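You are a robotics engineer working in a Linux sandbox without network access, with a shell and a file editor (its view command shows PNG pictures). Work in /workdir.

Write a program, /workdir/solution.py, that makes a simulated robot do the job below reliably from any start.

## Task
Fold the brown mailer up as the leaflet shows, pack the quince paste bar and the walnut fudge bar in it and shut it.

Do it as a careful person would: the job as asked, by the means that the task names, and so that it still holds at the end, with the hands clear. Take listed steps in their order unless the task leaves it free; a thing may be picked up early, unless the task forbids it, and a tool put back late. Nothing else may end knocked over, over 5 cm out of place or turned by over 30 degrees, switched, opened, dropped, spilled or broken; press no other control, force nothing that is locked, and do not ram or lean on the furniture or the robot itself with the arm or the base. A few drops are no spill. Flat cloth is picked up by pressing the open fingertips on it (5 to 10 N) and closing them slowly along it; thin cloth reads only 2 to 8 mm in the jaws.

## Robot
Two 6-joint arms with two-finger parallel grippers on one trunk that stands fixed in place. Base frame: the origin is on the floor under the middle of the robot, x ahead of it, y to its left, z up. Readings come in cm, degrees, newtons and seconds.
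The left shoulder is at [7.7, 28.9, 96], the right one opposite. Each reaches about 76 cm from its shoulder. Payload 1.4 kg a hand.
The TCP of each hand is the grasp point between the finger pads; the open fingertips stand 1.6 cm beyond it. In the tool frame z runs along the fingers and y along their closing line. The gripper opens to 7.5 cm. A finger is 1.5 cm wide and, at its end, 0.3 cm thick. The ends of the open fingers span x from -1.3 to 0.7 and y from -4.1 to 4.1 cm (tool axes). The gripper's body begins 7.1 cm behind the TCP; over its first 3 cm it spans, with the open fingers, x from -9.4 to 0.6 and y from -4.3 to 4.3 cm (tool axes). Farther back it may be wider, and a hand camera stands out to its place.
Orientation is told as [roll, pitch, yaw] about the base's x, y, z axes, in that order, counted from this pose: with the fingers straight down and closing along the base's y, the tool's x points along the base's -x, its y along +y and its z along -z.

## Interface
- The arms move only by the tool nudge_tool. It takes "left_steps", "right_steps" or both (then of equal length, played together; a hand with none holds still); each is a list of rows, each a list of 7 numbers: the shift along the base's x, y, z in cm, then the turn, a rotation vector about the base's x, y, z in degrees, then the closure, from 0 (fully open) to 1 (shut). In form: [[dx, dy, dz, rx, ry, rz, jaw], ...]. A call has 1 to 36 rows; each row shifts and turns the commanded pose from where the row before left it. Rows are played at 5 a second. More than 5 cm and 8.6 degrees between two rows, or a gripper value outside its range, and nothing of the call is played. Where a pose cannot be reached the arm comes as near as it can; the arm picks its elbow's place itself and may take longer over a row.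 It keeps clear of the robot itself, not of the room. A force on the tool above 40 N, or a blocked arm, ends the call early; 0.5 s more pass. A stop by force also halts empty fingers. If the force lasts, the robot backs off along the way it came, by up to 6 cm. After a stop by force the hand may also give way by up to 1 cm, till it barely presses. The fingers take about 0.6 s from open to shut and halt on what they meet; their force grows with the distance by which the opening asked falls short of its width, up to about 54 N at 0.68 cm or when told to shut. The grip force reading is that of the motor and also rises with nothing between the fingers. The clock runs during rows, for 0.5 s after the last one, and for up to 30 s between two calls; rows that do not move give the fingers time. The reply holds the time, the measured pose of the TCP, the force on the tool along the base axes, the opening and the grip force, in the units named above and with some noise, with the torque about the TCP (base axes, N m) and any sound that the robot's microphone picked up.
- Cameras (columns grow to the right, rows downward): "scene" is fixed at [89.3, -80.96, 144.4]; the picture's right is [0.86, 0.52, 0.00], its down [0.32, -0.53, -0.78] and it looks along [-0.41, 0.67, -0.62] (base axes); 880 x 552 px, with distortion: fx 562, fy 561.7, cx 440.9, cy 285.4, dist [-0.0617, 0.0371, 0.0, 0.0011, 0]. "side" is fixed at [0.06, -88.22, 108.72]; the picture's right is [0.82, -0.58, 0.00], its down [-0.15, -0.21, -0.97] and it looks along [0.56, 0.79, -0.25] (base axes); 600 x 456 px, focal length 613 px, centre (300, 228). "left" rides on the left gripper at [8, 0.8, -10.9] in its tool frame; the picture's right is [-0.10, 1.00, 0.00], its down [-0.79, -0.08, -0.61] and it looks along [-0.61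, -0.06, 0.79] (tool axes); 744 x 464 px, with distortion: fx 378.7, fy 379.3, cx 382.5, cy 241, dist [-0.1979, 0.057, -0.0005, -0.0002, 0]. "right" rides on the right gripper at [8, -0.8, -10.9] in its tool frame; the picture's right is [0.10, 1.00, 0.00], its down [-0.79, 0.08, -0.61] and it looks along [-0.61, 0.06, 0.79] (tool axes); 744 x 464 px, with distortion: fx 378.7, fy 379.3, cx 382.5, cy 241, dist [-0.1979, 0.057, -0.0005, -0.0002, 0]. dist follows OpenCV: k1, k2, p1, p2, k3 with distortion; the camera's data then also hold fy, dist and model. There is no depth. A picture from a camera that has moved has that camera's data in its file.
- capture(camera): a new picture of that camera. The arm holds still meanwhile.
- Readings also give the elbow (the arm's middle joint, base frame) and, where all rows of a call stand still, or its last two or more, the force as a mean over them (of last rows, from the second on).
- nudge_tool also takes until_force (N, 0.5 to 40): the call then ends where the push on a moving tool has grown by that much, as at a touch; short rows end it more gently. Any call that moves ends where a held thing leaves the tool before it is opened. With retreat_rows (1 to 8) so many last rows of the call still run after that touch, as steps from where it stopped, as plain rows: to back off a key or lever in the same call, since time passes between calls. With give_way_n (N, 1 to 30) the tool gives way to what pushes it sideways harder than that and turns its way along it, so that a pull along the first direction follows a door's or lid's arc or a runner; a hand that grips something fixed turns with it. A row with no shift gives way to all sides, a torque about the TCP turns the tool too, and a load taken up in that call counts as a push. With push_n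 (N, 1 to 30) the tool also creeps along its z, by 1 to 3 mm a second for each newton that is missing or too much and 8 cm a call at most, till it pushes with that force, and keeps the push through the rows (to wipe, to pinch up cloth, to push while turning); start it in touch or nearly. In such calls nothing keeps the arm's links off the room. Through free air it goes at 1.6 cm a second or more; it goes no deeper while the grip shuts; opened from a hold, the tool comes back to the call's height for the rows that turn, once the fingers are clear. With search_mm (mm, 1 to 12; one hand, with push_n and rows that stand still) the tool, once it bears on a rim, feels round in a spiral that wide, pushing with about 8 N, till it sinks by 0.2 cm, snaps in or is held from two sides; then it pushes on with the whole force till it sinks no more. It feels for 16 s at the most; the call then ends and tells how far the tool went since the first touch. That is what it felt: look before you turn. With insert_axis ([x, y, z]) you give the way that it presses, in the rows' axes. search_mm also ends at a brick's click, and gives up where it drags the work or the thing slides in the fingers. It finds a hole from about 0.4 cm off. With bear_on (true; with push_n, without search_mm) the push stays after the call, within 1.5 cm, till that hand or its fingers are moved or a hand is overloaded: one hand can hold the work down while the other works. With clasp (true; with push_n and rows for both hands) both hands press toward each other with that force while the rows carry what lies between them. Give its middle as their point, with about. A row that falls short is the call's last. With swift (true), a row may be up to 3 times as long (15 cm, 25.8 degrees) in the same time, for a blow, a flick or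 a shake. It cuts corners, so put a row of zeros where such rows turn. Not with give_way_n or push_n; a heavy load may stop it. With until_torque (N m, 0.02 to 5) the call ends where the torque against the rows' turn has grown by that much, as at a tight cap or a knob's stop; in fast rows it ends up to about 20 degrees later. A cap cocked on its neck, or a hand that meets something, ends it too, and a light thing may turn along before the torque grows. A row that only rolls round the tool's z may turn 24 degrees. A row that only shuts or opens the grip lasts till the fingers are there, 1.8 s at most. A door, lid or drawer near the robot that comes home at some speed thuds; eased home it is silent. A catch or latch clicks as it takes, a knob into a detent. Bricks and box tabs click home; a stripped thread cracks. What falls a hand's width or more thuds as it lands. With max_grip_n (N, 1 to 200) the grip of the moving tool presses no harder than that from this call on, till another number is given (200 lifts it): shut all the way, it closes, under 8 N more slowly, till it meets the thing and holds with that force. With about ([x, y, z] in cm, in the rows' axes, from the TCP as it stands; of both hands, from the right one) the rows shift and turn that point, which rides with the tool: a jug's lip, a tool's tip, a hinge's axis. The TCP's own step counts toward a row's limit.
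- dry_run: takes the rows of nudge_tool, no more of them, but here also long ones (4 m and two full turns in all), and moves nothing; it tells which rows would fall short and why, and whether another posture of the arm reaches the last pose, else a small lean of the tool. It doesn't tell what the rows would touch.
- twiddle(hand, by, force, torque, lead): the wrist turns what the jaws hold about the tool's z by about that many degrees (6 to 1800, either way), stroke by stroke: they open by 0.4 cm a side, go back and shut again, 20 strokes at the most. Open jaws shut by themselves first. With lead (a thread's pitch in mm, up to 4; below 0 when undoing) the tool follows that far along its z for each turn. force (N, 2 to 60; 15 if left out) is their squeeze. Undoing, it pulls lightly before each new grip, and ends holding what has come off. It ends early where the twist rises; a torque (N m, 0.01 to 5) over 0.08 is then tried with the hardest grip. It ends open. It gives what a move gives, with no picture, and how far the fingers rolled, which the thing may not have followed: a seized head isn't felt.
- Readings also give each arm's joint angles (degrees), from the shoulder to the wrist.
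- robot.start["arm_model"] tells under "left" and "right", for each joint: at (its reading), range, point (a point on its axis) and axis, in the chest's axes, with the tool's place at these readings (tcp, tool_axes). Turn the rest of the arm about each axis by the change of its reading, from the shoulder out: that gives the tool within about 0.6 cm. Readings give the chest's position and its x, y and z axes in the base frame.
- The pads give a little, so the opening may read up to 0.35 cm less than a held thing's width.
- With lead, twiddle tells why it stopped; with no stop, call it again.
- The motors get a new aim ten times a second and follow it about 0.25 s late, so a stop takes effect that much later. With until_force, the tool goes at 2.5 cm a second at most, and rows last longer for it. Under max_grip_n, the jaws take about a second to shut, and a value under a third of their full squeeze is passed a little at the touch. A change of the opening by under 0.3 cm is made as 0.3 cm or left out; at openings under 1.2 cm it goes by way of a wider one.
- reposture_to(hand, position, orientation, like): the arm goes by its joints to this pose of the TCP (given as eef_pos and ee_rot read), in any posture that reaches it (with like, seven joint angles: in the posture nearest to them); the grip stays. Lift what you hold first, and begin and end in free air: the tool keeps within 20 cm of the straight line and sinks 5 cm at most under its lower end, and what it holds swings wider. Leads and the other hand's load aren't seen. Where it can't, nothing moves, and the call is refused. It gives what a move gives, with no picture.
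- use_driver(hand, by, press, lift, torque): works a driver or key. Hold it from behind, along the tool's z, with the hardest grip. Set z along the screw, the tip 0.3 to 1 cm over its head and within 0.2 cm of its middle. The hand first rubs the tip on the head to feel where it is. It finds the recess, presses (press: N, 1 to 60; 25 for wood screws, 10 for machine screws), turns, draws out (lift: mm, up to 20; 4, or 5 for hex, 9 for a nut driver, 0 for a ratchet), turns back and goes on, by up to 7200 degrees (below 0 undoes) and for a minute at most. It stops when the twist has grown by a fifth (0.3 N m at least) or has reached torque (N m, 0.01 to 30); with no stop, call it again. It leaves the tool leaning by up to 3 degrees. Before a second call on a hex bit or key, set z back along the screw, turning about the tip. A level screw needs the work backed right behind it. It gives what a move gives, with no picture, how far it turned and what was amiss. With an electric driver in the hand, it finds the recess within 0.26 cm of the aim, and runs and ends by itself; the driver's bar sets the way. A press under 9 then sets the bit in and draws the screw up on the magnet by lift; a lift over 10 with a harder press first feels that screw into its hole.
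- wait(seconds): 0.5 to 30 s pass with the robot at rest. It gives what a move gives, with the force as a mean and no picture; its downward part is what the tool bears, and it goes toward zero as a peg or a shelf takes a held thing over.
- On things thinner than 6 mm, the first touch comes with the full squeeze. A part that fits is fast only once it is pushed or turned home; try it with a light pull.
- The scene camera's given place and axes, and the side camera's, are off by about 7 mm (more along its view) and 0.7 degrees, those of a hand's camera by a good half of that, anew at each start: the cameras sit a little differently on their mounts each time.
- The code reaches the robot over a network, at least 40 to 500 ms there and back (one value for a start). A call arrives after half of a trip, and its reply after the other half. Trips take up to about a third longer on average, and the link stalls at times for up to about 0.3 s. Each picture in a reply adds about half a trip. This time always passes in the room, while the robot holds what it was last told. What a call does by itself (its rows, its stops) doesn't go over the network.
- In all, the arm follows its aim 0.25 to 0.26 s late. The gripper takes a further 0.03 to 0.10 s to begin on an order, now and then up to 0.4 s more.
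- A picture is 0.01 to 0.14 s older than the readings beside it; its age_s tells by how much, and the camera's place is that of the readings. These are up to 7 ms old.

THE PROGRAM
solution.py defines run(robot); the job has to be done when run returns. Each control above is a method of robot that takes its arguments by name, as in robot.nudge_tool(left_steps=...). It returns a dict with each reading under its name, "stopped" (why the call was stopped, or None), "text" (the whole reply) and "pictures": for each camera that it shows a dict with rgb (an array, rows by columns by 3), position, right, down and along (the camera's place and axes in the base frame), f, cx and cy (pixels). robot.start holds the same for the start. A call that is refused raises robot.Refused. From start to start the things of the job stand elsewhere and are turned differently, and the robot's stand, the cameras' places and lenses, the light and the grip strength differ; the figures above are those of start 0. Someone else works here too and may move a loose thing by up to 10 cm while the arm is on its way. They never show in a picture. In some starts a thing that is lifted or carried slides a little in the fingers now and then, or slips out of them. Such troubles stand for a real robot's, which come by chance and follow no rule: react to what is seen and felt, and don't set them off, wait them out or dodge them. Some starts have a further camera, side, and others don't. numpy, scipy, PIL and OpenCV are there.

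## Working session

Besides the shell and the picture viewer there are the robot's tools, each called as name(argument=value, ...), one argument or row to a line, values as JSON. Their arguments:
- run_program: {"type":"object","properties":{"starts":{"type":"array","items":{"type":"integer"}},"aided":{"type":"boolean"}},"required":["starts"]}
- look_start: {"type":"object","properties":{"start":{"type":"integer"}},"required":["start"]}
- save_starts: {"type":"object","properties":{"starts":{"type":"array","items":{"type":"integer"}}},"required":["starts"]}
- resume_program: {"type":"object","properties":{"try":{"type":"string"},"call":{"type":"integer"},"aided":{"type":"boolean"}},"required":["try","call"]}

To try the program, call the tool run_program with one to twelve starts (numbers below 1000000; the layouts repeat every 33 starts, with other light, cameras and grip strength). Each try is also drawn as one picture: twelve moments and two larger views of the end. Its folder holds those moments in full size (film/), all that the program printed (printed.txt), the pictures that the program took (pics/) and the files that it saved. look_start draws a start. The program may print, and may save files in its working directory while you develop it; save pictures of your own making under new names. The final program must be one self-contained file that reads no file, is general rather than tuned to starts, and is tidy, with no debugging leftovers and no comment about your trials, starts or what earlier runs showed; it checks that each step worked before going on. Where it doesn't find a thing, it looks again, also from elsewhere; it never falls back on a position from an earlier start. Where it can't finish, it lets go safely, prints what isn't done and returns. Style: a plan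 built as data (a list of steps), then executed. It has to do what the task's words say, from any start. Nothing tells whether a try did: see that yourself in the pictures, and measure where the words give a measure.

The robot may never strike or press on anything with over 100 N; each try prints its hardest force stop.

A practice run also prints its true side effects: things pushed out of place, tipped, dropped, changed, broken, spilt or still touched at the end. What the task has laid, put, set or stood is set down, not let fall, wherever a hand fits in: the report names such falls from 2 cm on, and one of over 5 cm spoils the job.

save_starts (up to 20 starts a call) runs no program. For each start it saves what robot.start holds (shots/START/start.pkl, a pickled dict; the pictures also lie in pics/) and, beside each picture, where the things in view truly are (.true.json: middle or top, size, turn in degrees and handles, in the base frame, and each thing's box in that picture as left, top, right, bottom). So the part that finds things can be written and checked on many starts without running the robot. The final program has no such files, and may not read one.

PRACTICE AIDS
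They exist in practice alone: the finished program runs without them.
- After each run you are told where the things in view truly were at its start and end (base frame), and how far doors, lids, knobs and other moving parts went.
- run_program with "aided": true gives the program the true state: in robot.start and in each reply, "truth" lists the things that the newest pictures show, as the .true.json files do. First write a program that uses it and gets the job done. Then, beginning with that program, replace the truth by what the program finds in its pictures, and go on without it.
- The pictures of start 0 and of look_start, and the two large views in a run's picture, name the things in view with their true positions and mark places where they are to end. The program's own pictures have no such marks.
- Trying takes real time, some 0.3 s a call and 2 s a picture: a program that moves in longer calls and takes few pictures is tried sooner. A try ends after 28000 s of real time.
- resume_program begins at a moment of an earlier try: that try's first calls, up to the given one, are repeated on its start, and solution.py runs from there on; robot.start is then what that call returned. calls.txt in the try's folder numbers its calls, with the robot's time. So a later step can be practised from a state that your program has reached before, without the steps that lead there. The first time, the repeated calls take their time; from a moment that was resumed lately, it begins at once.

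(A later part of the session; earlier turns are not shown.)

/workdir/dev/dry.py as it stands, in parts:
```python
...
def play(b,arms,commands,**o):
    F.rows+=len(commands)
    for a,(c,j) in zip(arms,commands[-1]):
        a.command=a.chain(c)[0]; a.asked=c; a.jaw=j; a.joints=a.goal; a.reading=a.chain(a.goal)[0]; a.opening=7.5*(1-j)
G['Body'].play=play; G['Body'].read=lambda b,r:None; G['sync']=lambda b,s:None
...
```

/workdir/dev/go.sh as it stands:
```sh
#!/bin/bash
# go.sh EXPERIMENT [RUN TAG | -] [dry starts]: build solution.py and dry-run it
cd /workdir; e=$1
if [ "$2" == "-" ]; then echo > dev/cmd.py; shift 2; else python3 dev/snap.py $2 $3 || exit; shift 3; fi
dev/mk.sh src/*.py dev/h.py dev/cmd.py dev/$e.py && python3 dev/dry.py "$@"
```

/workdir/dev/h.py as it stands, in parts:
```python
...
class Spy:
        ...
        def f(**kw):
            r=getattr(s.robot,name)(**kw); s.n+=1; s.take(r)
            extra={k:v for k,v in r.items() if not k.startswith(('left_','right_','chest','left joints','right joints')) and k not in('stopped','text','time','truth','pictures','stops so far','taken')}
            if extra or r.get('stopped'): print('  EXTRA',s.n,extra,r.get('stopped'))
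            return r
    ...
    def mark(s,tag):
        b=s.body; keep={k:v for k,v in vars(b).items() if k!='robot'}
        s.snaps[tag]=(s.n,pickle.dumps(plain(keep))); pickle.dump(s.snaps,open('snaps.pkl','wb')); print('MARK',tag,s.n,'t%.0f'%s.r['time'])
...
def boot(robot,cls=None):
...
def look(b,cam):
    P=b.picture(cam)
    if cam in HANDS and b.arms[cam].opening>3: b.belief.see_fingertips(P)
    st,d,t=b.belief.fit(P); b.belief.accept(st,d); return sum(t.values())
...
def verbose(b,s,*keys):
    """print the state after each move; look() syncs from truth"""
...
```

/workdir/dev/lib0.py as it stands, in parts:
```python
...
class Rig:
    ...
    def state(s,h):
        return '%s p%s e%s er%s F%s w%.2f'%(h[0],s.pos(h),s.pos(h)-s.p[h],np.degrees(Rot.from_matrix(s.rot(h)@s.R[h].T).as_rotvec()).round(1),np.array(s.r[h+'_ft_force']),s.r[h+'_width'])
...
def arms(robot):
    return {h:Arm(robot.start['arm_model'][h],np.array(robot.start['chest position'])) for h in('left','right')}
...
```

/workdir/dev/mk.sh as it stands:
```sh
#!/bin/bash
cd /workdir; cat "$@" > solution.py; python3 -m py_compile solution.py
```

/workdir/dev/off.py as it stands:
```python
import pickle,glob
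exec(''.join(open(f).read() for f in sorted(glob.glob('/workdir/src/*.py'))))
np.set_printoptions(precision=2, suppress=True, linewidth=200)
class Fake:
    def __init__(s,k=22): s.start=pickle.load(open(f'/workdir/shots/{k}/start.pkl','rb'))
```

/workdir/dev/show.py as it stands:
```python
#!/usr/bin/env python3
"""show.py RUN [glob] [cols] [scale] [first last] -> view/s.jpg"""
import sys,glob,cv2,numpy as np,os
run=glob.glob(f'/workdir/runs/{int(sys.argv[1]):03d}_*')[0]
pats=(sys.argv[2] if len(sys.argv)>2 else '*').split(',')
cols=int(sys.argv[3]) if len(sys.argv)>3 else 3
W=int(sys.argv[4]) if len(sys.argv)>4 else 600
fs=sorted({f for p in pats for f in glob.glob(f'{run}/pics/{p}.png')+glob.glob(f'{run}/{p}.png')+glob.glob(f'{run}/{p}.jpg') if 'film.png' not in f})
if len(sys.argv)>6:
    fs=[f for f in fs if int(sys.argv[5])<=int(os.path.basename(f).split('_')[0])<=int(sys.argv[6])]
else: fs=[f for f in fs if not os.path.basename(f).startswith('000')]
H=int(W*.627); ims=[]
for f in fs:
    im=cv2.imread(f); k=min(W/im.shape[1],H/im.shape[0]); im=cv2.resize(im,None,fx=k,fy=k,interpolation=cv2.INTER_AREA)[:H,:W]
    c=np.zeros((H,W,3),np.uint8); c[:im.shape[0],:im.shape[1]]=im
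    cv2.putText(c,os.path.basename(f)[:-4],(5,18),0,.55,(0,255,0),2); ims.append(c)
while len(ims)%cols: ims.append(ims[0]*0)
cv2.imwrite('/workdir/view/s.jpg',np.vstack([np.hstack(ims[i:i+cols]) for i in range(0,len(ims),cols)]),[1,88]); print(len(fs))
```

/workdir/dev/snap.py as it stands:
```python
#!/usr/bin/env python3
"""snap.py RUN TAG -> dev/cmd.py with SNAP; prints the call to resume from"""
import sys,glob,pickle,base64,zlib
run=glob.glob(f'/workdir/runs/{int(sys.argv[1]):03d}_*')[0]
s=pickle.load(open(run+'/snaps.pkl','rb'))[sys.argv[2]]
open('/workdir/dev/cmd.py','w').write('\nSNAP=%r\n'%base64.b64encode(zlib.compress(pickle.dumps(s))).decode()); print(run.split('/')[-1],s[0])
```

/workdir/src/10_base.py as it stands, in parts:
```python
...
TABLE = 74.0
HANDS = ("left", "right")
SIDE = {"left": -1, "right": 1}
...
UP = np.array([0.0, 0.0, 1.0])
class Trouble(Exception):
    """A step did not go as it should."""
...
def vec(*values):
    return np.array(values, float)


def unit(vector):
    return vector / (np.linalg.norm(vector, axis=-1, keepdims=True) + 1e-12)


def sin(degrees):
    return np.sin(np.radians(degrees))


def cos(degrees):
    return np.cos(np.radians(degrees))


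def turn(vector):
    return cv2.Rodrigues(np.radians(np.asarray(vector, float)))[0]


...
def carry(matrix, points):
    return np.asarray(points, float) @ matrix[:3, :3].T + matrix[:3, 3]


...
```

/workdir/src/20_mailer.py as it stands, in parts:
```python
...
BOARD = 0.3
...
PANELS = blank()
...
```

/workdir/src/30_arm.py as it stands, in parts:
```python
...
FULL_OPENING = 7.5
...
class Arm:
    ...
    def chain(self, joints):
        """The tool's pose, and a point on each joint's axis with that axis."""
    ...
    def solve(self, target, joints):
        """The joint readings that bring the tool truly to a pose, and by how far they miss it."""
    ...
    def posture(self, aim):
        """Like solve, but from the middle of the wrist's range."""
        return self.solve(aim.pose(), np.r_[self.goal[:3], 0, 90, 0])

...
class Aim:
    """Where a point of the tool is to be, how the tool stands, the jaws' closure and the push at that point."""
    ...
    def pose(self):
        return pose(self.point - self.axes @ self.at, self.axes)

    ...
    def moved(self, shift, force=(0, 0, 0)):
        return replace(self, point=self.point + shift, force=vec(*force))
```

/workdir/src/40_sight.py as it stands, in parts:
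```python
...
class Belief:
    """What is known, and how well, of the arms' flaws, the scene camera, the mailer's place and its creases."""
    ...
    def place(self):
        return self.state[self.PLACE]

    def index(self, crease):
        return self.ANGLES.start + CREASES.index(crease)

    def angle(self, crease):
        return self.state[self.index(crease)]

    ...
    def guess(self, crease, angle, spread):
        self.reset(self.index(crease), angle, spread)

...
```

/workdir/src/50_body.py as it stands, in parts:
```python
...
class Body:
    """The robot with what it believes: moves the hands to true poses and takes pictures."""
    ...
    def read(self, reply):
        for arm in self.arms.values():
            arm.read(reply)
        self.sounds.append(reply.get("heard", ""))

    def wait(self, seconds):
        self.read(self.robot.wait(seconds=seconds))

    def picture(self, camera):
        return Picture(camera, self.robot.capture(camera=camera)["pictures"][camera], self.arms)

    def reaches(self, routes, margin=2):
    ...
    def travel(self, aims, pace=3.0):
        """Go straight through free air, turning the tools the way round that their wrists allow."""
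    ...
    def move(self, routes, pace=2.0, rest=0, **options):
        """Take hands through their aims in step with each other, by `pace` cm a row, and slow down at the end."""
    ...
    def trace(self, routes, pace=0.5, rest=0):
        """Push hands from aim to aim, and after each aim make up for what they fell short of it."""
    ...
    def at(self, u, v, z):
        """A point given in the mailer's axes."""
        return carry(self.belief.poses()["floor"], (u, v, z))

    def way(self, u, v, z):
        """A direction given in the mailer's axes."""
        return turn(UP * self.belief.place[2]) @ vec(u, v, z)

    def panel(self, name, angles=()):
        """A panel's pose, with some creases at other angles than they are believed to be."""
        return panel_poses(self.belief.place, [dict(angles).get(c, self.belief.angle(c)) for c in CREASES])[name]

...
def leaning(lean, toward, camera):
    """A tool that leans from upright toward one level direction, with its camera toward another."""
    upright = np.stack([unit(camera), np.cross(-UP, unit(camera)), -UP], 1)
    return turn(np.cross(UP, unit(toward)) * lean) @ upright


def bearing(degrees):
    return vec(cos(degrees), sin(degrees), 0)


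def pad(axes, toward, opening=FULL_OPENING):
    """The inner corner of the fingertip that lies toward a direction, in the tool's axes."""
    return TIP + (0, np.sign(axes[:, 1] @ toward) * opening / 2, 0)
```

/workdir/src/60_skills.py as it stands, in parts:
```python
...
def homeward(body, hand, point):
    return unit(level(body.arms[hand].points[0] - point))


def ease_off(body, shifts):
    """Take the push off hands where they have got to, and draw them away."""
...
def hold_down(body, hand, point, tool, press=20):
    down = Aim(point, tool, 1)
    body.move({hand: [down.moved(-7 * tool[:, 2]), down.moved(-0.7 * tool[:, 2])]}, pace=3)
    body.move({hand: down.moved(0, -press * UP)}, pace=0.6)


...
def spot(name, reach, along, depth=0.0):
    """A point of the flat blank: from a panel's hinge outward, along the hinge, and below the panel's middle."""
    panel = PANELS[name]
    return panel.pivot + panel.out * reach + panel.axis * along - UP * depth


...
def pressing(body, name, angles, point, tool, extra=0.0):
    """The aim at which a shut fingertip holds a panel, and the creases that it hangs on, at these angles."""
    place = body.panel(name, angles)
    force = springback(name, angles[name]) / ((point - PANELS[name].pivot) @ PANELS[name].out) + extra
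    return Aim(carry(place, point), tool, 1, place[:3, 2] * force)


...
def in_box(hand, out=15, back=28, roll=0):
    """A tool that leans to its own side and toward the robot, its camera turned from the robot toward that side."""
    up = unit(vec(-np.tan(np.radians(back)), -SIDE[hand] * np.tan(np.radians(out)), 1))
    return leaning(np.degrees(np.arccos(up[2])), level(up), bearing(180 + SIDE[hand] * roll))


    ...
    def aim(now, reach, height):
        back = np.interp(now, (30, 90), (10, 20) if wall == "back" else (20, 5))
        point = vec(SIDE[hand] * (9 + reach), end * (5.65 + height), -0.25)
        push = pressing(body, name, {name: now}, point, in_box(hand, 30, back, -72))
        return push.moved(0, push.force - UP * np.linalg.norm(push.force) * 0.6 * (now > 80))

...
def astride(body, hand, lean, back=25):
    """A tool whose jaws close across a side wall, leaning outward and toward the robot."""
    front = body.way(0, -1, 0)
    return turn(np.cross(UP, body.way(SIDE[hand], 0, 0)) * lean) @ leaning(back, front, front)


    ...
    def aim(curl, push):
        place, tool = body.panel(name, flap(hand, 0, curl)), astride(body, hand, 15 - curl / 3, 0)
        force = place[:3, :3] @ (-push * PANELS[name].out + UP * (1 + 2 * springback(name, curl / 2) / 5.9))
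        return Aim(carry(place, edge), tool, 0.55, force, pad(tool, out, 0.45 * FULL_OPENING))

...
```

```bash
cd /workdir
cat > src/65_bars.py <<'E'


# ---------------------------------------------------------------- handling the bars

BAR_GRIP = 5


@dataclass
class Bar:
    """A bar with its size, the hand on whose side it lies and its place (x, y, yaw) as last seen."""
    name: str
    size: np.ndarray
    hand: str
    place: np.ndarray = None


def bar_grips(body, bar, leans=(20, 30, 40)):
    """The ways to take a bar across its middle that its hand reaches; the tool leans toward one end of it."""
    middle, end = vec(*bar.place[:2], TABLE + 0.5), bearing(bar.place[2])
    end = end * np.sign(end @ homeward(body, bar.hand, middle))
    grips = [Aim(middle, leaning(lean, side * end, side * end), 0) for lean in leans for side in (1, -1)]
    return [grip for grip in grips if body.reaches({bar.hand: [grip.moved(8 * UP), grip]}, margin=5)]


def take_bar(body, bar, grip):
    hand, arm = bar.hand, body.arms[bar.hand]
    body.move({hand: [grip.moved(3 * UP), grip]}, pace=1.5)
    body.move({hand: replace(grip, jaw=1)}, rest=9, max_grip_n=BAR_GRIP)
    if abs(arm.opening - bar.size[1]) > 0.6:
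        raise Trouble(f"the {bar.name} is not in the jaws")


def set_bar_down(body, bar, aim):
    """Lower a held bar till it rests, open the jaws a little and draw them out."""
    hand = bar.hand
    body.move({hand: [aim.moved(1.5 * UP), aim.moved(-0.2 * UP)]}, pace=1.2, rest=1)
    free = replace(aim, jaw=1 - (bar.size[1] + 0.9) / FULL_OPENING)
    body.move({hand: free}, rest=3)
    body.move({hand: [free.moved(2.5 * UP), free.moved(9 * UP)]}, pace=1.5)


def pack_bar(body, bar, height):
    """Lay a bar lengthwise in the middle of the box, on whatever lies there already."""
    hand, out = bar.hand, body.way(SIDE[bar.hand], 0, 0)
    grip = bar_grips(body, bar, [20])[0]
    body.travel({hand: grip.moved(9 * UP)})
    take_bar(body, bar, grip)
    inside = Aim(body.at(0, 0.2, height + 0.5), leaning(20, out, out), 1)
    above = replace(inside, point=body.at(0, -1.5, 8.5))
    body.move({hand: body.arms[hand].aim.moved(2 * UP)}, pace=1)
    body.travel({hand: replace(inside, point=body.at(SIDE[hand] * 22, -3, 3))}, pace=2)
    body.move({hand: [above.moved(20 * out), above]}, pace=2)
    body.picture('scene'); body.picture(hand)
    body.move({hand: replace(inside, point=body.at(0, 0, 6))}, pace=1)
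    set_bar_down(body, bar, inside)
    body.move({hand: replace(body.arms[hand].aim, point=body.at(SIDE[hand] * 22, -6, 14))}, pace=3)
E
cat > dev/e11.py <<'E'

def bar_of(s,b,name,hand):
    t=s.T[name]; return Bar(name,vec(*t['size']),hand,np.r_[t['centre'][:2],t['yaw']]+b.gauge)
def run(robot):
    s,b=boot(robot); verbose(b,s); print(b.gauge)
    b.move({'right':Aim(vec(34,-30,90),in_box('right'),1)},pace=3); b.look()
    q=bar_of(s,b,'quince paste bar','left'); f=bar_of(s,b,'walnut fudge bar','right')
    b.move({'left':replace(b.arms['left'].aim,point=vec(36,24,88))},pace=3)
    pack_bar(b,q,BOARD); b.look(); print(s.T[q.name]); s.mark('quince')
    pack_bar(b,f,BOARD+1.9); b.look(); print(s.T[f.name]); s.mark('bars')
E
dev/go.sh e11 47 two
```

```text
047_start22 255
22 255  M(42.1,-17.7,74.1 y6 t0)
look M(42.1,-17.7,74.1 y6 t0) 
Traceback (most recent call last):
  File "/workdir/dev/dry.py", line 24, in <module>
    with contextlib.redirect_stdout(out): G['run'](F)
                                          ~~~~~~~~^^^
  File "solution.py", line 1193, in run
    pack_bar(b,q,BOARD); b.look(); print(s.T[q.name]); s.mark('quince')
    ~~~~~~~~^^^^^^^^^^^
  File "solution.py", line 1063, in pack_bar
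    take_bar(body, bar, grip)
    ~~~~~~~~^^^^^^^^^^^^^^^^^
  File "solution.py", line 1046, in take_bar
    raise Trouble(f"the {bar.name} is not in the jaws")
sol.Trouble: the quince paste bar is not in the jaws
```

```bash
cd /workdir && sed -i 's/a.opening=7.5\*(1-j)/a.opening=7.5*(1-j) if j<1 or o.get("max_grip_n")!=5 else 4.5/' dev/dry.py && dev/go.sh e11 47 two
```

```text
047_start22 255
22 dry ok 48 s []
```

resume_program(
  try="047_start22",
  call=255,
  aided=true,
)

```text
start 22: the program ran to its end; ended at 604 s after 31 calls; force stops 0; side effects: none; picture: runs/048_start22/film.png
truly, at the start (base frame, cm): brown mailer middle [42.1, -17.7, 74.1], turned 6.0 degrees; quince paste bar middle [35.1, 20.1, 74.9], turned -131.0 degrees; brown mailer inside top [42.0, -17.3, 74.3], turned 6.0 degrees; walnut fudge bar middle [43.0, -50.0, 74.8], turned -104.0 degrees; brown mailer left lid wing middle [30.0, -1.5, 74.1], turned to 0.0 degrees (shut 90.0, open 0.0); brown mailer tuck flap middle [39.6, 7.6, 74.1], turned to -0.0 degrees (shut 90.0, open 0.0); brown mailer left back ear middle [29.8, -10.3, 74.1], turned to 0.0 degrees (shut 90.0, open 0.0); brown mailer lid middle [40.4, -0.5, 74.1], turned to -0.0 degrees (shut 90.0, open 0.0); brown mailer back wall middle [41.2, -9.0, 74.1], turned to -0.0 degrees (shut 90.0, open 0.0); brown mailer left outer wall middle [29.7, -18.9, 74.1], turned to -0.0 degrees (shut 90.0, open 0.0); brown mailer left wall top middle [26.4, -19.2, 74.1], turned to -0.0 degrees (shut 90.0, open 0.0); brown mailer left inner wall middle [23.1, -19.6, 74.1], turned to -0.0 degrees (shut 90.0, open 0.0); brown mailer right lid wing middle [50.8, 0.5, 74.1], turned to 0.0 degrees (shut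 90.0, open 0.0); brown mailer right back ear middle [52.7, -8.1, 74.1], turned to 0.0 degrees (shut 90.0, open 0.0); brown mailer left front ear middle [31.5, -27.3, 74.1], turned to -0.0 degrees (shut 90.0, open 0.0); brown mailer front wall middle [42.9, -26.3, 74.1], turned to 0.0 degrees (shut 90.0, open 0.0)
truly, at the end (base frame, cm): brown mailer middle [41.2, -0.2, 74.1], turned -89.0 degrees; quince paste bar middle [41.6, -0.2, 75.2], turned 90.0 degrees; walnut fudge bar middle [43.0, 1.0, 77.0], turned 89.0 degrees; brown mailer left wall top middle [41.1, 8.8, 80.3], turned to 80.6 degrees (shut 90.0, open 0.0); brown mailer right wall top middle [41.3, -9.3, 80.3], turned to 81.1 degrees (shut 90.0, open 0.0); brown mailer left lid wing middle [48.0, 10.3, 85.7], turned to -1.1 degrees (shut 90.0, open 0.0); brown mailer right lid wing middle [48.1, -10.6, 85.7], turned to 0.5 degrees (shut 90.0, open 0.0); brown mailer right front ear middle [38.1, -9.3, 77.1], turned to 89.5 degrees (shut 90.0, open 0.0); brown mailer left front ear middle [37.9, 8.7, 77.1], turned to 89.5 degrees (shut 90.0, open 0.0); brown mailer right outer wall middle [41.3, -9.6, 77.2], turned to 89.6 degrees (shut 90.0, open 0.0); brown mailer left outer wall middle [41.1, 9.1, 77.2], turned to 89.6 degrees (shut 90.0, open 0.0); brown mailer right inner wall middle [41.3, -8.9, 77.4], turned to 98.1 degrees (shut 90.0, open 0.0); brown mailer left inner wall middle [41.1, 8.4, 77.4], turned to 98.7 degrees (shut 90.0, open 0.0); brown mailer left back ear middle [44.3, 8.8, 77.1], turned to 89.5 degrees (shut 90.0, open 0.0); brown mailer right back ear middle [44.5, -9.2, 77.1], turned to 89.5 degrees (shut 90.0, open 0.0); brown mailer front wall middle [35.5, -0.3, 77.2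], turned to 89.3 degrees (shut 90.0, open 0.0)
truly, parts that move: brown mailer left lid wing turns from 90 (shut) to 0 (open) degrees: 0 at the start, -6.9 to 0 on the way, -1.1 at the end; brown mailer tuck flap turns from 90 (shut) to 0 (open) degrees: -0 at the start, -0 to 12.6 on the way, 12.6 at the end; brown mailer left back ear turns from 90 (shut) to 0 (open) degrees: 0 at the start, 0 to 90 on the way, 89.5 at the end; brown mailer lid turns from 90 (shut) to 0 (open) degrees: -0 at the start, -16.4 to -0 on the way, -10.2 at the end; brown mailer back wall turns from 90 (shut) to 0 (open) degrees: -0 at the start, -0 to 88.9 on the way, 88.8 at the end; brown mailer left outer wall turns from 90 (shut) to 0 (open) degrees: -0 at the start, -0 to 90.4 on the way, 89.6 at the end; brown mailer left wall top turns from 90 (shut) to 0 (open) degrees: -0 at the start, -1.1 to 98 on the way, 80.6 at the end; brown mailer left inner wall turns from 90 (shut) to 0 (open) degrees: -0 at the start, -0 to 106.3 on the way, 98.7 at the end
[-0.33  0.06 -0.03]
256  bwall=89 fwall=89 Lbear=90 Lfear=90 Lin=99 Lout=90 Ltop=80 lid=-9 Rfear=90 Rin=98 Rout=90 Rtop=81 tuck=10 M(41.0,-0.2,74.1 y-90 t0)
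look M(41.0,-0.2,74.1 y-90 t0) bwall=89 fwall=89 Lbear=90 Lfear=90 Lin=99 Lout=90 Ltop=80 lid=-9 Rfear=90 Rin=98? Rout=90? Rtop=81 tuck=10
267  Rbear=90
  EXTRA 268 {'the left forearm leant on something, up to 6 N': ''} None
268  lid=-16
270  lid=-10
look M(41.0,-0.2,74.1 y-90 t0) bwall=89? fwall=89 Lbear=90 Lfear=90 Lin=99 Lout=90 Ltop=81 lid=-10 Rbear=90? Rfear=90 Rin=98? Rout=90 Rtop=81 tuck=10
{'name': 'quince paste bar', 'centre': [41.4, -0.1, 75.2], 'size': [13.0, 4.6, 1.9], 'yaw': 90.0, 'tilt': 0, 'foot_top_z': [74.3, 76.2]}
MARK quince 272 t569
  EXTRA 282 {'the right forearm leant on something, up to 5 N': ''} None
282 r(-1.3 2.6 4.3)e(-1.3 2.4 1.8)F(-0 0 1) lid=-14
  EXTRA 283 {'the right forearm leant on something, up to 5 N': ''} None
283 r(-1.1 2.4 4.2)e(-1.1 2.2 1.5)F(0 -0 1) 
284  lid=-10 tuck=13
look M(41.2,-0.2,74.1 y-89 t0) bwall=89? fwall=89 Lbear=90 Lfear=90 Lin=99 Lout=90 Ltop=81 lid=-10? Rbear=90 Rfear=90 Rin=98 Rout=90 Rtop=81 tuck=13?
{'name': 'walnut fudge bar', 'centre': [43.0, 1.0, 77.0], 'size': [12.5, 4.4, 1.7], 'yaw': 89.0, 'tilt': 0, 'foot_top_z': [76.2, 77.9]}
MARK bars 286 t604
```

```bash
cd /workdir && ls runs/048_start22/film; python3 dev/show.py 48 'film/*' 3 600
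```

```text
00_429s.png
01_453s.png
02_478s.png
03_503s.png
04_530s.png
05_534s.png
06_536s.png
07_558s.png
08_569s.png
09_594s.png
10_604s.png
11_604s.png
12
```

View /workdir/view/s.jpg

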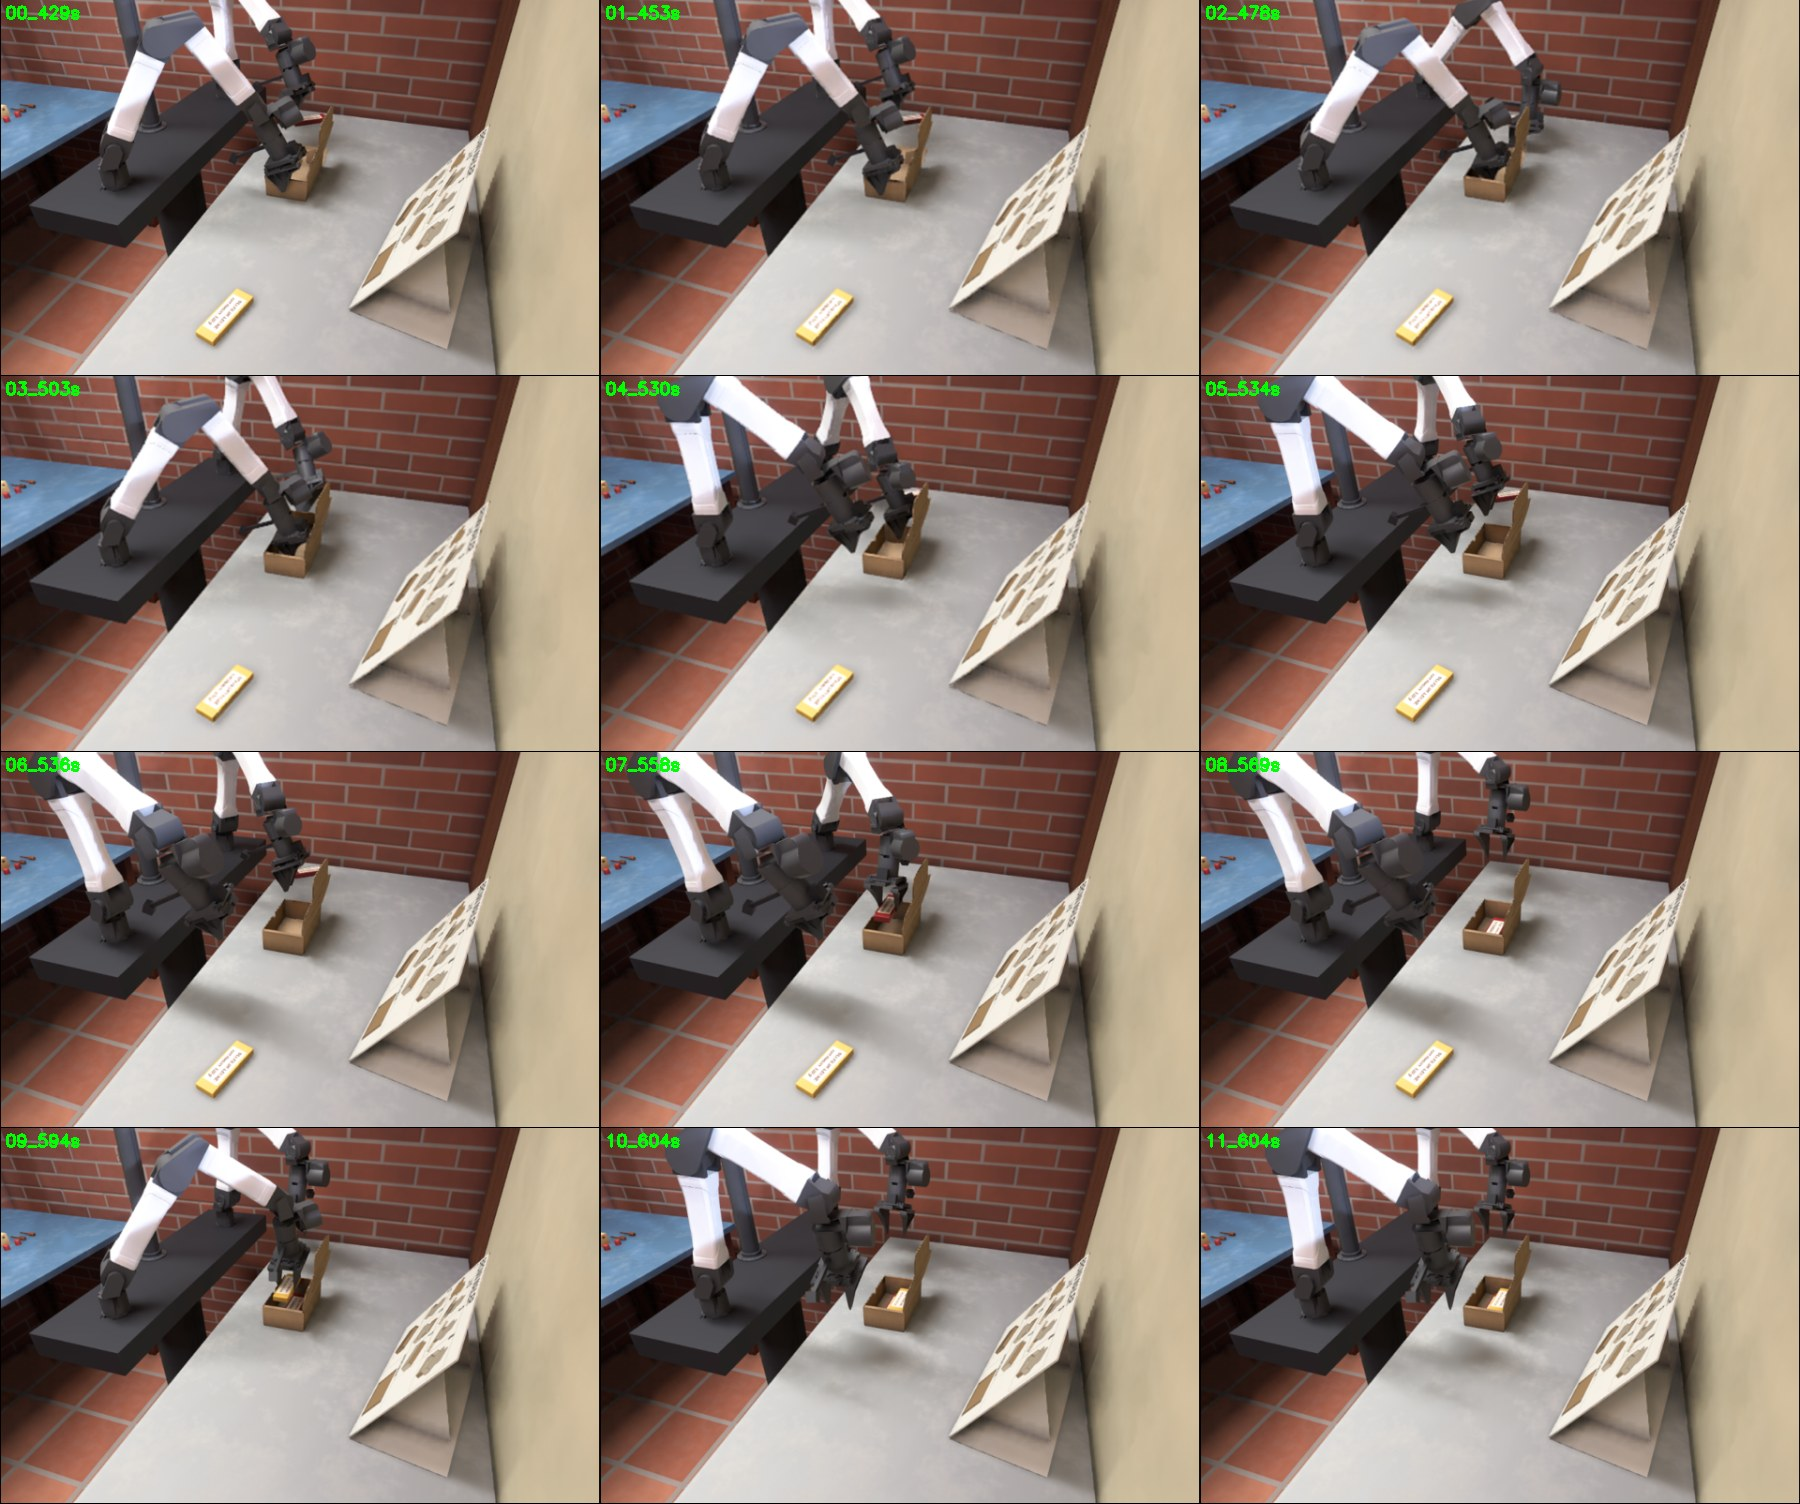

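```bash
cd /workdir
python3 - <<'E'
import re
p='/workdir/src/65_bars.py'; t=open(p).read()
t=t.replace("inside = Aim(body.at(0, 0.2, height + 0.5), leaning(20, out, out), 1)","inside = Aim(body.at(0, -0.2, height + 0.8), turn(body.way(11, 0, 0)) @ leaning(20, out, out), 1)")
t=t.replace("body.at(0, 0, 6))}","body.at(0, -0.6, 6))}")
open(p,'w').write(t)
E
cat > src/70_lid.py <<'E'


# ---------------------------------------------------------------- shutting the lid

def wing_spot(hand, reach, height, depth=0.0):
    """A point of the flat blank on a wing: from its hinge outward, and from the lid's hinge onward."""
    return vec(SIDE[hand] * (8.22 + reach), 11.76 + height, BOARD / 2 - depth)


def crease_wings(body, angle=85):
    """Pinch both wings of the standing lid and swing them forward together, so that their twists cancel."""
    def grip(hand, now, lid, jaw=1):
        name = f"{hand} wing"
        place = body.panel(name, {name: now, "lid": lid})
        out, up = place[:3, :3] @ PANELS[name].out, place[:3, 1]
        along, camera = -sin(50) * out - cos(50) * up, cos(50) * out - sin(50) * up
        return Aim(carry(place, wing_spot(hand, 2.8, 6.4)), np.stack([camera, np.cross(along, camera), along], 1), jaw)

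    lid = body.belief.angle("lid")
    firsts = {hand: grip(hand, body.belief.angle(f"{hand} wing"), lid, 0.5) for hand in HANDS}
    body.travel({hand: aim.moved(-7 * aim.axes[:, 2]) for hand, aim in firsts.items()})
    body.move(firsts, pace=1.5)
    body.move({hand: replace(aim, jaw=1) for hand, aim in firsts.items()}, rest=4, max_grip_n=20)
    steps = list(zip(np.linspace(0, angle, 7)[1:], np.linspace(lid, 0, 7)[1:]))
    body.move({hand: [grip(hand, *step) for step in steps] for hand in HANDS}, pace=0.5, rest=15)
    body.picture('scene')
    body.move({hand: [grip(hand, angle - 15, 0), grip(hand, angle - 30, 0), grip(hand, angle - 30, 0, 0.7)]
               for hand in HANDS}, pace=0.5, rest=2)
    body.move({hand: arm.aim.moved(-7 * arm.aim.axes[:, 2]) for hand, arm in body.arms.items()})


def enter_wings(body, lid=55):
    """Press the wings in from both sides and draw the lid down by them, till they are inside the side walls."""
    def push(hand, now, lid):
        name = f"{hand} wing"
        aim = pressing(body, name, {name: now, "lid": lid}, wing_spot(hand, 3, 7.8, 0.35), astride(body, hand, 50, 10))
        return aim.moved(0, aim.force * np.interp(now, (50, 100), (0, 1)))

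    start = body.belief.angle("lid")
    firsts = {hand: push(hand, body.belief.angle(f"{hand} wing") - 20, start) for hand in HANDS}
    body.travel({hand: aim.moved(body.way(SIDE[hand] * 5, 0, 0)) for hand, aim in firsts.items()})
    body.move(firsts)
    path = [(55, start + 2), (70, start + 6), (85, 10), (100, 14), (102, 22), (102, 32), (100, 43), (98, lid), (98, lid)]
    body.trace({hand: [push(hand, *step) for step in path] for hand in HANDS}, rest=1)
    body.picture('scene')
    ease_off(body, {hand: body.way(SIDE[hand] * 6, 0, 3) for hand in HANDS})
E
cat > dev/e12.py <<'E'

def run(robot):
    s,b=boot(robot); verbose(b,s); b.look()
    crease_wings(b); b.look(); s.mark('creased')
    enter_wings(b); b.look(); s.mark('wings')
E
dev/go.sh e12 48 bars
```

```text
048_start22 286
22 dry ok 28 s []
```

resume_program(
  try="048_start22",
  call=286,
  aided=true,
)

```text
start 22: the program ran to its end; ended at 649 s after 23 calls; force stops 0; side effects: none; picture: runs/049_start22/film.png
truly, at the start (base frame, cm): brown mailer middle [42.1, -17.7, 74.1], turned 6.0 degrees; quince paste bar middle [35.1, 20.1, 74.9], turned -131.0 degrees; brown mailer inside top [42.0, -17.3, 74.3], turned 6.0 degrees; walnut fudge bar middle [43.0, -50.0, 74.8], turned -104.0 degrees; brown mailer left lid wing middle [30.0, -1.5, 74.1], turned to 0.0 degrees (shut 90.0, open 0.0); brown mailer tuck flap middle [39.6, 7.6, 74.1], turned to -0.0 degrees (shut 90.0, open 0.0); brown mailer left back ear middle [29.8, -10.3, 74.1], turned to 0.0 degrees (shut 90.0, open 0.0); brown mailer lid middle [40.4, -0.5, 74.1], turned to -0.0 degrees (shut 90.0, open 0.0); brown mailer back wall middle [41.2, -9.0, 74.1], turned to -0.0 degrees (shut 90.0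, open 0.0); brown mailer left outer wall middle [29.7, -18.9, 74.1], turned to -0.0 degrees (shut 90.0, open 0.0); brown mailer left wall top middle [26.4, -19.2, 74.1], turned to -0.0 degrees (shut 90.0, open 0.0); brown mailer left inner wall middle [23.1, -19.6, 74.1], turned to -0.0 degrees (shut 90.0, open 0.0); brown mailer right lid wing middle [50.8, 0.5, 74.1], turned to 0.0 degrees (shut 90.0, open 0.0); brown mailer right back ear middle [52.7, -8.1, 74.1], turned to 0.0 degrees (shut 90.0, open 0.0); brown mailer left front ear middle [31.5, -27.3, 74.1], turned to -0.0 degrees (shut 90.0, open 0.0); brown mailer front wall middle [42.9, -26.3, 74.1], turned to 0.0 degrees (shut 90.0, open 0.0)
truly, at the end (base frame, cm): brown mailer middle [40.9, -0.3, 74.1], turned -89.0 degrees; quince paste bar middle [41.3, -0.2, 75.2], turned 90.0 degrees; brown mailer inside top [41.3, -0.3, 74.3], turned -89.0 degrees; walnut fudge bar middle [41.8, 0.5, 77.0], turned 89.0 degrees; brown mailer right lid wing middle [45.7, -9.7, 86.0], turned to 54.6 degrees (shut 90.0, open 0.0); brown mailer right wall top middle [41.0, -9.3, 80.3], turned to 81.1 degrees (shut 90.0, open 0.0); brown mailer left lid wing middle [45.6, 9.3, 86.0], turned to 54.3 degrees (shut 90.0, open 0.0); brown mailer left wall top middle [40.9, 8.7, 80.3], turned to 80.6 degrees (shut 90.0, open 0.0); brown mailer right outer wall middle [41.0, -9.6, 77.2], turned to 89.6 degrees (shut 90.0, open 0.0); brown mailer left outer wall middle [40.9, 9.1, 77.2], turned to 89.6 degrees (shut 90.0, open 0.0); brown mailer right inner wall middle [41.0, -8.9, 77.4], turned to 98.1 degrees (shut 90.0, open 0.0); brown mailer left front ear middle [37.7, 8.7, 77.1], turned to 89.5 degrees (shut 90.0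, open 0.0); brown mailer left inner wall middle [40.9, 8.4, 77.4], turned to 98.7 degrees (shut 90.0, open 0.0); brown mailer left back ear middle [44.0, 8.8, 77.1], turned to 89.5 degrees (shut 90.0, open 0.0); brown mailer lid middle [47.4, -0.2, 85.7], turned to -8.7 degrees (shut 90.0, open 0.0); brown mailer front wall middle [35.3, -0.3, 77.2], turned to 89.4 degrees (shut 90.0, open 0.0)
truly, parts that move: brown mailer left lid wing turns from 90 (shut) to 0 (open) degrees: 0 at the start, -1.6 to 98.2 on the way, 54.3 at the end; brown mailer tuck flap turns from 90 (shut) to 0 (open) degrees: -0 at the start, -0 to 10.4 on the way, 10.4 at the end; brown mailer left back ear turns from 90 (shut) to 0 (open) degrees: 0 at the start, 0 to 89.5 on the way, 89.5 at the end; brown mailer lid turns from 90 (shut) to 0 (open) degrees: -0 at the start, -16.4 to -0 on the way, -8.7 at the end; brown mailer back wall turns from 90 (shut) to 0 (open) degrees: -0 at the start, -0 to 88.9 on the way, 88.8 at the end; brown mailer left outer wall turns from 90 (shut) to 0 (open) degrees: -0 at the start, -0 to 89.6 on the way, 89.6 at the end; brown mailer left wall top turns from 90 (shut) to 0 (open) degrees: -0 at the start, -0 to 80.6 on the way, 80.6 at the end; brown mailer left inner wall turns from 90 (shut) to 0 (open) degrees: -0 at the start, -0 to 98.7 on the way, 98.7 at the end
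look M(41.1,-0.2,74.1 y-90 t0) fwall=89 Lbear=90 Lfear=90 Lin=99 Lout=90 Ltop=81 Rfear=90 Rin=98 Rout=90 Rtop=81
288  fwall=89 Lbear=90 Lfear=90 Lin=99 Lout=90 Ltop=81 lid=-10 Rfear=90 Rin=98 Rout=90 Rtop=81 tuck=10 M(41.1,-0.2,74.1 y-90 t0)
290  Lwing=-2
291  Lwing=84 lid=-3 Rwing=85 M(41.4,-0.2,74.2 y-89 t0)
293  Lwing=48 lid=-7 Rwing=48
294  Lwing=46
look M(41.5,-0.2,74.1 y-89 t0) fwall=89? Lbear=90 Lfear=90 Lin=99 Lwing=46 Lout=90 Ltop=81 lid=-7? Rfear=90 Rin=98 Rwing=47 Rout=90 Rtop=81 tuck=10
MARK creased 295 t625
298 l(-10.3 4.5 14.1)e(-0.1 0.2 -0.1)F(-0 3 -0) r(10.3 4.7 14.0)e(0.1 0.4 -0.3)F(0 2 -0) Lwing=50
299 l(-9.6 3.2 14.1)e(0.0 -0.1 -0.1)F(-1 3 -1) r(9.6 3.3 14.1)e(0.0 -0.1 -0.1)F(2 3 -0) Lwing=66 lid=-3 Rwing=66 M(41.1,-0.3,74.1 y-89 t0)
300 l(-8.4 1.3 13.6)e(0.4 -0.4 0.1)F(-2 2 -1) r(8.4 1.4 13.7)e(-0.4 -0.3 0.2)F(1 2 -1) Lwing=90 lid=-6 Rwing=90
301 l(-7.6 1.4 13.8)e(0.4 0.3 0.6)F(-2 1 0) r(7.6 1.4 13.8)e(-0.5 0.3 0.6)F(3 1 -0) Lwing=98 lid=-10 Rwing=100
302 l(-7.7 0.5 12.7)e(0.2 0.3 0.2)F(-2 2 -1) r(7.7 0.5 12.8)e(-0.2 0.3 0.3)F(1 2 -1) Rwing=98
303 l(-7.7 -0.6 11.8)e(0.3 0.2 0.4)F(-1 1 -1) r(7.7 -0.8 11.8)e(-0.2 0.0 0.4)F(1 1 -0) Lwing=88 lid=-8 Rwing=85
304 l(-7.9 -1.9 10.4)e(0.2 -0.2 0.3)F(-1 1 1) r(7.9 -2.0 10.3)e(-0.1 -0.3 0.2)F(-0 0 1) Lwing=59 Rwing=56
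305 l(-8.2 -2.4 8.2)e(-0.0 -0.1 -0.2)F(0 -0 1) r(8.1 -2.3 8.5)e(-0.1 -0.0 0.0)F(-1 0 1) Lwing=54
306 l(-8.2 -2.4 8.2)e(-0.1 -0.1 -0.2)F(1 -0 -1) r(8.2 -2.3 8.3)e(0.0 -0.0 -0.1)F(-0 -0 0) 
look M(40.9,-0.3,74.1 y-89 t0) fwall=89? Lbear=90 Lfear=90 Lin=99 Lwing=54 Lout=90 Ltop=81 lid=-9 Rfear=90 Rin=98 Rwing=55 Rout=90 Rtop=81 tuck=10?
MARK wings 309 t648
```

```bash
cd /workdir
python3 - <<'E'
p='/workdir/src/70_lid.py'; t=open(p).read()
t=t[:t.index('def enter_wings')]+'''def crease_tuck(body, hand, angle=105, press=7):
    """Pinch the tuck flap of the standing lid and bend it forward, pressing down so that the box stays put."""
    def grip(now, lid, jaw=1, press=0):
        place = body.panel("tuck flap", {"tuck flap": now, "lid": lid})
        out, up = place[:3, 0] * SIDE[hand], place[:3, 1]
        along, camera = -sin(25) * out - cos(25) * up, cos(25) * out - sin(25) * up
        axes = np.stack([camera, np.cross(along, camera), along], 1)
        return Aim(carry(place, spot("tuck flap", 1.6, 0)), axes, jaw, -press * UP)

    now, lid = body.belief.angle("tuck flap"), body.belief.angle("lid")
    first = grip(now, lid, 0.4)
    body.move({hand: replace(body.arms[hand].aim, point=body.at(SIDE[hand] * 17, -3, 24))}, pace=3)
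    body.travel({hand: first.moved(-7 * first.axes[:, 2])})
    body.move({hand: first}, pace=1.5)
    body.move({hand: grip(now, lid)}, rest=4, max_grip_n=20)
    body.move({hand: [grip(step, -8, press=press) for step in np.linspace(now, angle, 8)]}, pace=0.5, rest=12)
    body.picture('scene')
    body.move({hand: [grip(angle - 20, -8, press=press / 2), grip(angle - 42, -8), grip(angle - 42, -8, 0.6)]}, pace=0.5, rest=2)
    body.move({hand: body.arms[hand].aim.moved(-7 * body.arms[hand].aim.axes[:, 2])})


def enter_wings(body, lid=52):
    """Each hand holds a wing in with one finger and pushes the lid down with the other, till the wings are inside."""
    def fork(hand, now, lid):
        name, out = f"{hand} wing", body.way(SIDE[hand], 0, 0)
        tool = leaning(50, out, out)
        tool = turn(tool[:, 2] * 32 * SIDE[hand]) @ tool
        push = pressing(body, name, {name: now, "lid": lid}, wing_spot(hand, 3.1, 7.3, 0.5), tool)
        return replace(push, jaw=1 - 4 / FULL_OPENING, at=pad(tool, body.way(0, -1, 0), 4),
                       force=push.force * np.interp(now, (50, 100), (0, 1)))

    start = body.belief.angle("lid")
    firsts = {hand: fork(hand, body.belief.angle(f"{hand} wing") - 20, start) for hand in HANDS}
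    body.travel({hand: aim.moved(body.way(SIDE[hand] * 6, 0, 0)) for hand, aim in firsts.items()})
    body.move(firsts)
    path = [(55, start + 2), (70, start + 6), (85, 8), (98, 14), (100, 22), (100, 32), (98, 42), (96, lid), (96, lid)]
    body.trace({hand: [fork(hand, *step) for step in path] for hand in HANDS}, rest=1)
    body.picture('scene')
    ease_off(body, {hand: body.way(SIDE[hand] * 7, 0, 4) for hand in HANDS})


def hold_wall_top(body, hand):
    tool = astride(body, hand, 30, 10)
    top = body.at(SIDE[hand] * 9.2, -0.5, 6.5)
    body.travel({hand: Aim(top - 7 * tool[:, 2], tool, 1)})
    hold_down(body, hand, top, tool, 22)


def tuck_in(body, hand):
    """With one finger on the tuck flap and one on the lid, steer the flap inside the front wall and shut the lid."""
    out = body.way(SIDE[hand], 0, 0)

    def fork(now, lid, gap=0.0):
        angles = {"tuck flap": now, "lid": lid}
        push = pressing(body, "tuck flap", angles, spot("tuck flap", 3, 0, 0.15), None)
        cap = carry(body.panel("lid", angles), spot("lid", 8, 0, 0.15 + gap))
        across = unit(cap - push.point)
        upright = np.cross(body.way(1, 0, 0), across)
        along, camera = -sin(18) * out - cos(18) * upright, cos(18) * out - sin(18) * upright
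        tool, opening = np.stack([camera, np.cross(along, camera), along], 1), np.linalg.norm(cap - push.point)
        return Aim(push.point, tool, 1 - opening / FULL_OPENING, push.force * np.interp(now, (60, 110), (0, 1)),
                   pad(tool, -across, opening))

    now, lid = body.belief.angle("tuck flap"), body.belief.angle("lid")
    first = fork(now - 10, lid, 0.8)
    body.travel({hand: first.moved(-5 * first.axes[:, 2])})
    body.move({hand: first}, pace=1.5)
    path = [(70, 45, 0.5), (85, 48, 0.4), (100, 50, 0.2), (112, 51), (112, 52), (112, 58), (111, 64), (109, 70), (109, 70)]
    body.trace({hand: [fork(*step) for step in path]}, rest=1)
    body.picture('scene')
    tool = body.arms[hand].aim.axes

    def cap(lid, push, opening=6.5):
        place = body.panel("lid", {"lid": lid})
        return Aim(carry(place, spot("lid", 8.5, 0, 0.15)), tool, 1 - opening / FULL_OPENING, push * place[:3, 2],
                   pad(tool, UP, opening))

    body.move({hand: [cap(71, 2, 3.6), cap(72, 2), cap(80, 3), cap(90, 4), cap(92, 10)]}, pace=0.5, rest=25)
    body.picture('scene')
    ease_off(body, {hand: 8 * UP})
'''
open(p,'w').write(t)
E
cat > dev/e12.py <<'E'

def run(robot):
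    s,b=boot(robot); verbose(b,s); b.look()
    b.move({'left':b.arms['left'].aim.moved(b.way(-6,0,0))})
    crease_tuck(b,'right'); b.look(); s.mark('tuck')
    enter_wings(b); b.look(); s.mark('wings')
    hold_wall_top(b,'left'); tuck_in(b,'right'); b.look(); ease_off(b,{'left':b.way(-4,0,7)}); b.wait(10); b.look(); s.mark('shut')
E
dev/go.sh e12 49 creased; cat > /tmp/q.py <<'E'
exec(open('/workdir/dev/off.py').read())
b=Body(Fake()); b.belief.state[Belief.PLACE]=(41,0,-90)
for h in HANDS:
    out=b.way(SIDE[h],0,0); t=leaning(50,out,out); t=turn(t[:,2]*32*SIDE[h])@t; f=pad(t,b.way(0,-1,0),4); print(h,'rear-front',turn(UP*90)@t@(f*(1,-1,1)-f))
E
python3 /tmp/q.py
```

```text
049_start22 295
22 look M(42.1,-17.7,74.1 y6 t0) 
296  M(42.1,-17.7,74.1 y6 t0)
    body.travel({hand: first.moved(-7 * first.axes[:, 2])})
    ~~~~~~~~~~~^^^^^^^^^^^^^^^^^^^^^^^^^^^^^^^^^^^^^^^^^^^^
  File "solution.py", line 581, in travel
    self.move(routes, pace)
    ~~~~~~~~~^^^^^^^^^^^^^^
  File "solution.py", line 1276, in mv
    move(routes,*a,**k); o=[]; W=want.pop(0) if want else None
    ~~~~^^^^^^^^^^^^^^^
  File "solution.py", line 595, in move
    commands.append([(arm.command_for(aim), aim.jaw) for arm, aim in zip(arms, aims)])
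                      ~~~~~~~~~~~~~~~^^^^^
  File "solution.py", line 256, in command_for
    raise Trouble(f"the {self.name} hand cannot reach {np.round(aim.point, 1)}")
sol.Trouble: the right hand cannot reach [48.2 -3.  99. ]

left rear-front [-1.36  3.39 -1.62]
right rear-front [ 1.36  3.39 -1.62]
```

```bash
cd /workdir && sed -i 's/turn(tool\[:, 2\] \* 32 \* SIDE\[hand\])/turn(tool[:, 2] * -32 * SIDE[hand])/' src/70_lid.py && cat > /tmp/q.py <<'E'
exec(open('/workdir/dev/off.py').read())
b=Body(Fake()); 
for x in (38,41,43):
  b.belief.state[Belief.PLACE]=(x,0,-90); b.belief.guess('back wall',89,1)
  for sg in (25,35,45,55,65):
    hand='right'; o=[]
    def grip(now,lid,u=2):
        place = b.panel("tuck flap", {"tuck flap": now, "lid": lid})
        out, up = place[:3, 0] * SIDE[hand], place[:3, 1]
        along, camera = -sin(sg) * out - cos(sg) * up, cos(sg) * out - sin(sg) * up
        return Aim(carry(place, spot("tuck flap", 1.6, 0))+u*out, np.stack([camera, np.cross(along, camera), along], 1), 1)
    g=grip(10,-10); A=[g.moved(-6*g.axes[:,2]),g]+[grip(t,-8) for t in (30,60,85,105)]
    arm=b.arms[hand]; j=arm.posture(A[0])[0]
    for a in A:
        j,m=arm.solve(a.pose(),j); o.append('%s%.0f'%('X' if m>.1 else '',abs(j-arm.limits).min()))
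    print(x,sg,o,j.round(),arm.chain(j)[1][3:5].round())
print(arm.limits)
E
python3 /tmp/q.py
```

```text
38 25 ['2', '17', '53', '49', '25', 'X1'] [ 51.  48. 144. -87. 116. -95.] [[ 20. -12.  88.]
 [ 25.  -6.  90.]]
38 35 ['16', '29', '60', '43', '20', 'X1'] [ 46.  47. 150. -87. 101. -94.] [[ 20. -16.  89.]
 [ 26. -10.  90.]]
38 45 ['27', '40', '58', '39', '15', 'X1'] [ 40.  46. 153. -87.  85. -94.] [[ 20. -18.  89.]
 [ 27. -13.  90.]]
38 55 ['35', '38', '47', '37', '12', 'X1'] [ 33.  45. 152. -87.  68. -94.] [[ 22. -20.  89.]
 [ 29. -15.  91.]]
38 65 ['25', '28', '36', '37', '10', 'X1'] [ 27.  45. 149. -87.  52. -93.] [[ 24. -21.  90.]
 [ 32. -17.  91.]]
41 25 ['X1', '6', '50', '53', '27', 'X1'] [ 47.  49. 138. -87. 112. -95.] [[ 23. -12.  88.]
 [ 28.  -6.  91.]]
41 35 ['8', '22', '58', '49', '22', 'X1'] [ 42.  48. 142. -87.  97. -94.] [[ 23. -15.  89.]
 [ 29.  -9.  91.]]
41 45 ['21', '34', '57', '45', '18', 'X1'] [ 36.  47. 145. -87.  81. -94.] [[ 24. -17.  89.]
 [ 31. -12.  91.]]
41 55 ['31', '37', '46', '43', '16', 'X1'] [ 30.  46. 144. -87.  65. -93.] [[ 26. -19.  89.]
 [ 33. -15.  91.]]
41 65 ['25', '28', '35', '43', '14', 'X1'] [ 25.  46. 140. -87.  49. -93.] [[ 28. -20.  89.]
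 [ 35. -17.  92.]]
43 25 ['X8', 'X8', '48', '52', '29', 'X1'] [ 45.  50. 134. -87. 109. -94.] [[ 25. -11.  88.]
 [ 31.  -6.  91.]]
43 35 ['X1', 'X1', 'X1', 'X1', 'X1', 'X1'] [ 47. 117.   3.  87. 115. -72.] [[40.  6. 77.]
 [40.  6. 69.]]
43 45 ['15', '29', '56', '48', '21', 'X1'] [ 34.  48. 140. -87.  79. -93.] [[ 26. -16.  89.]
 [ 33. -12.  91.]]
43 55 ['27', '37', '45', '47', '18', 'X1'] [ 28.  47. 139. -87.  63. -93.] [[ 28. -18.  89.]
 [ 35. -14.  92.]]
43 65 ['25', '27', '34', '42', '17', 'X1'] [ 23.  47. 135. -87.  48. -93.] [[ 30. -20.  89.]
 [ 37. -17.  93.]]
[[-148.  -88.    2.  -88.    2. -118.]
 [ 173.  118.  175.   88.  178.  118.]]
```

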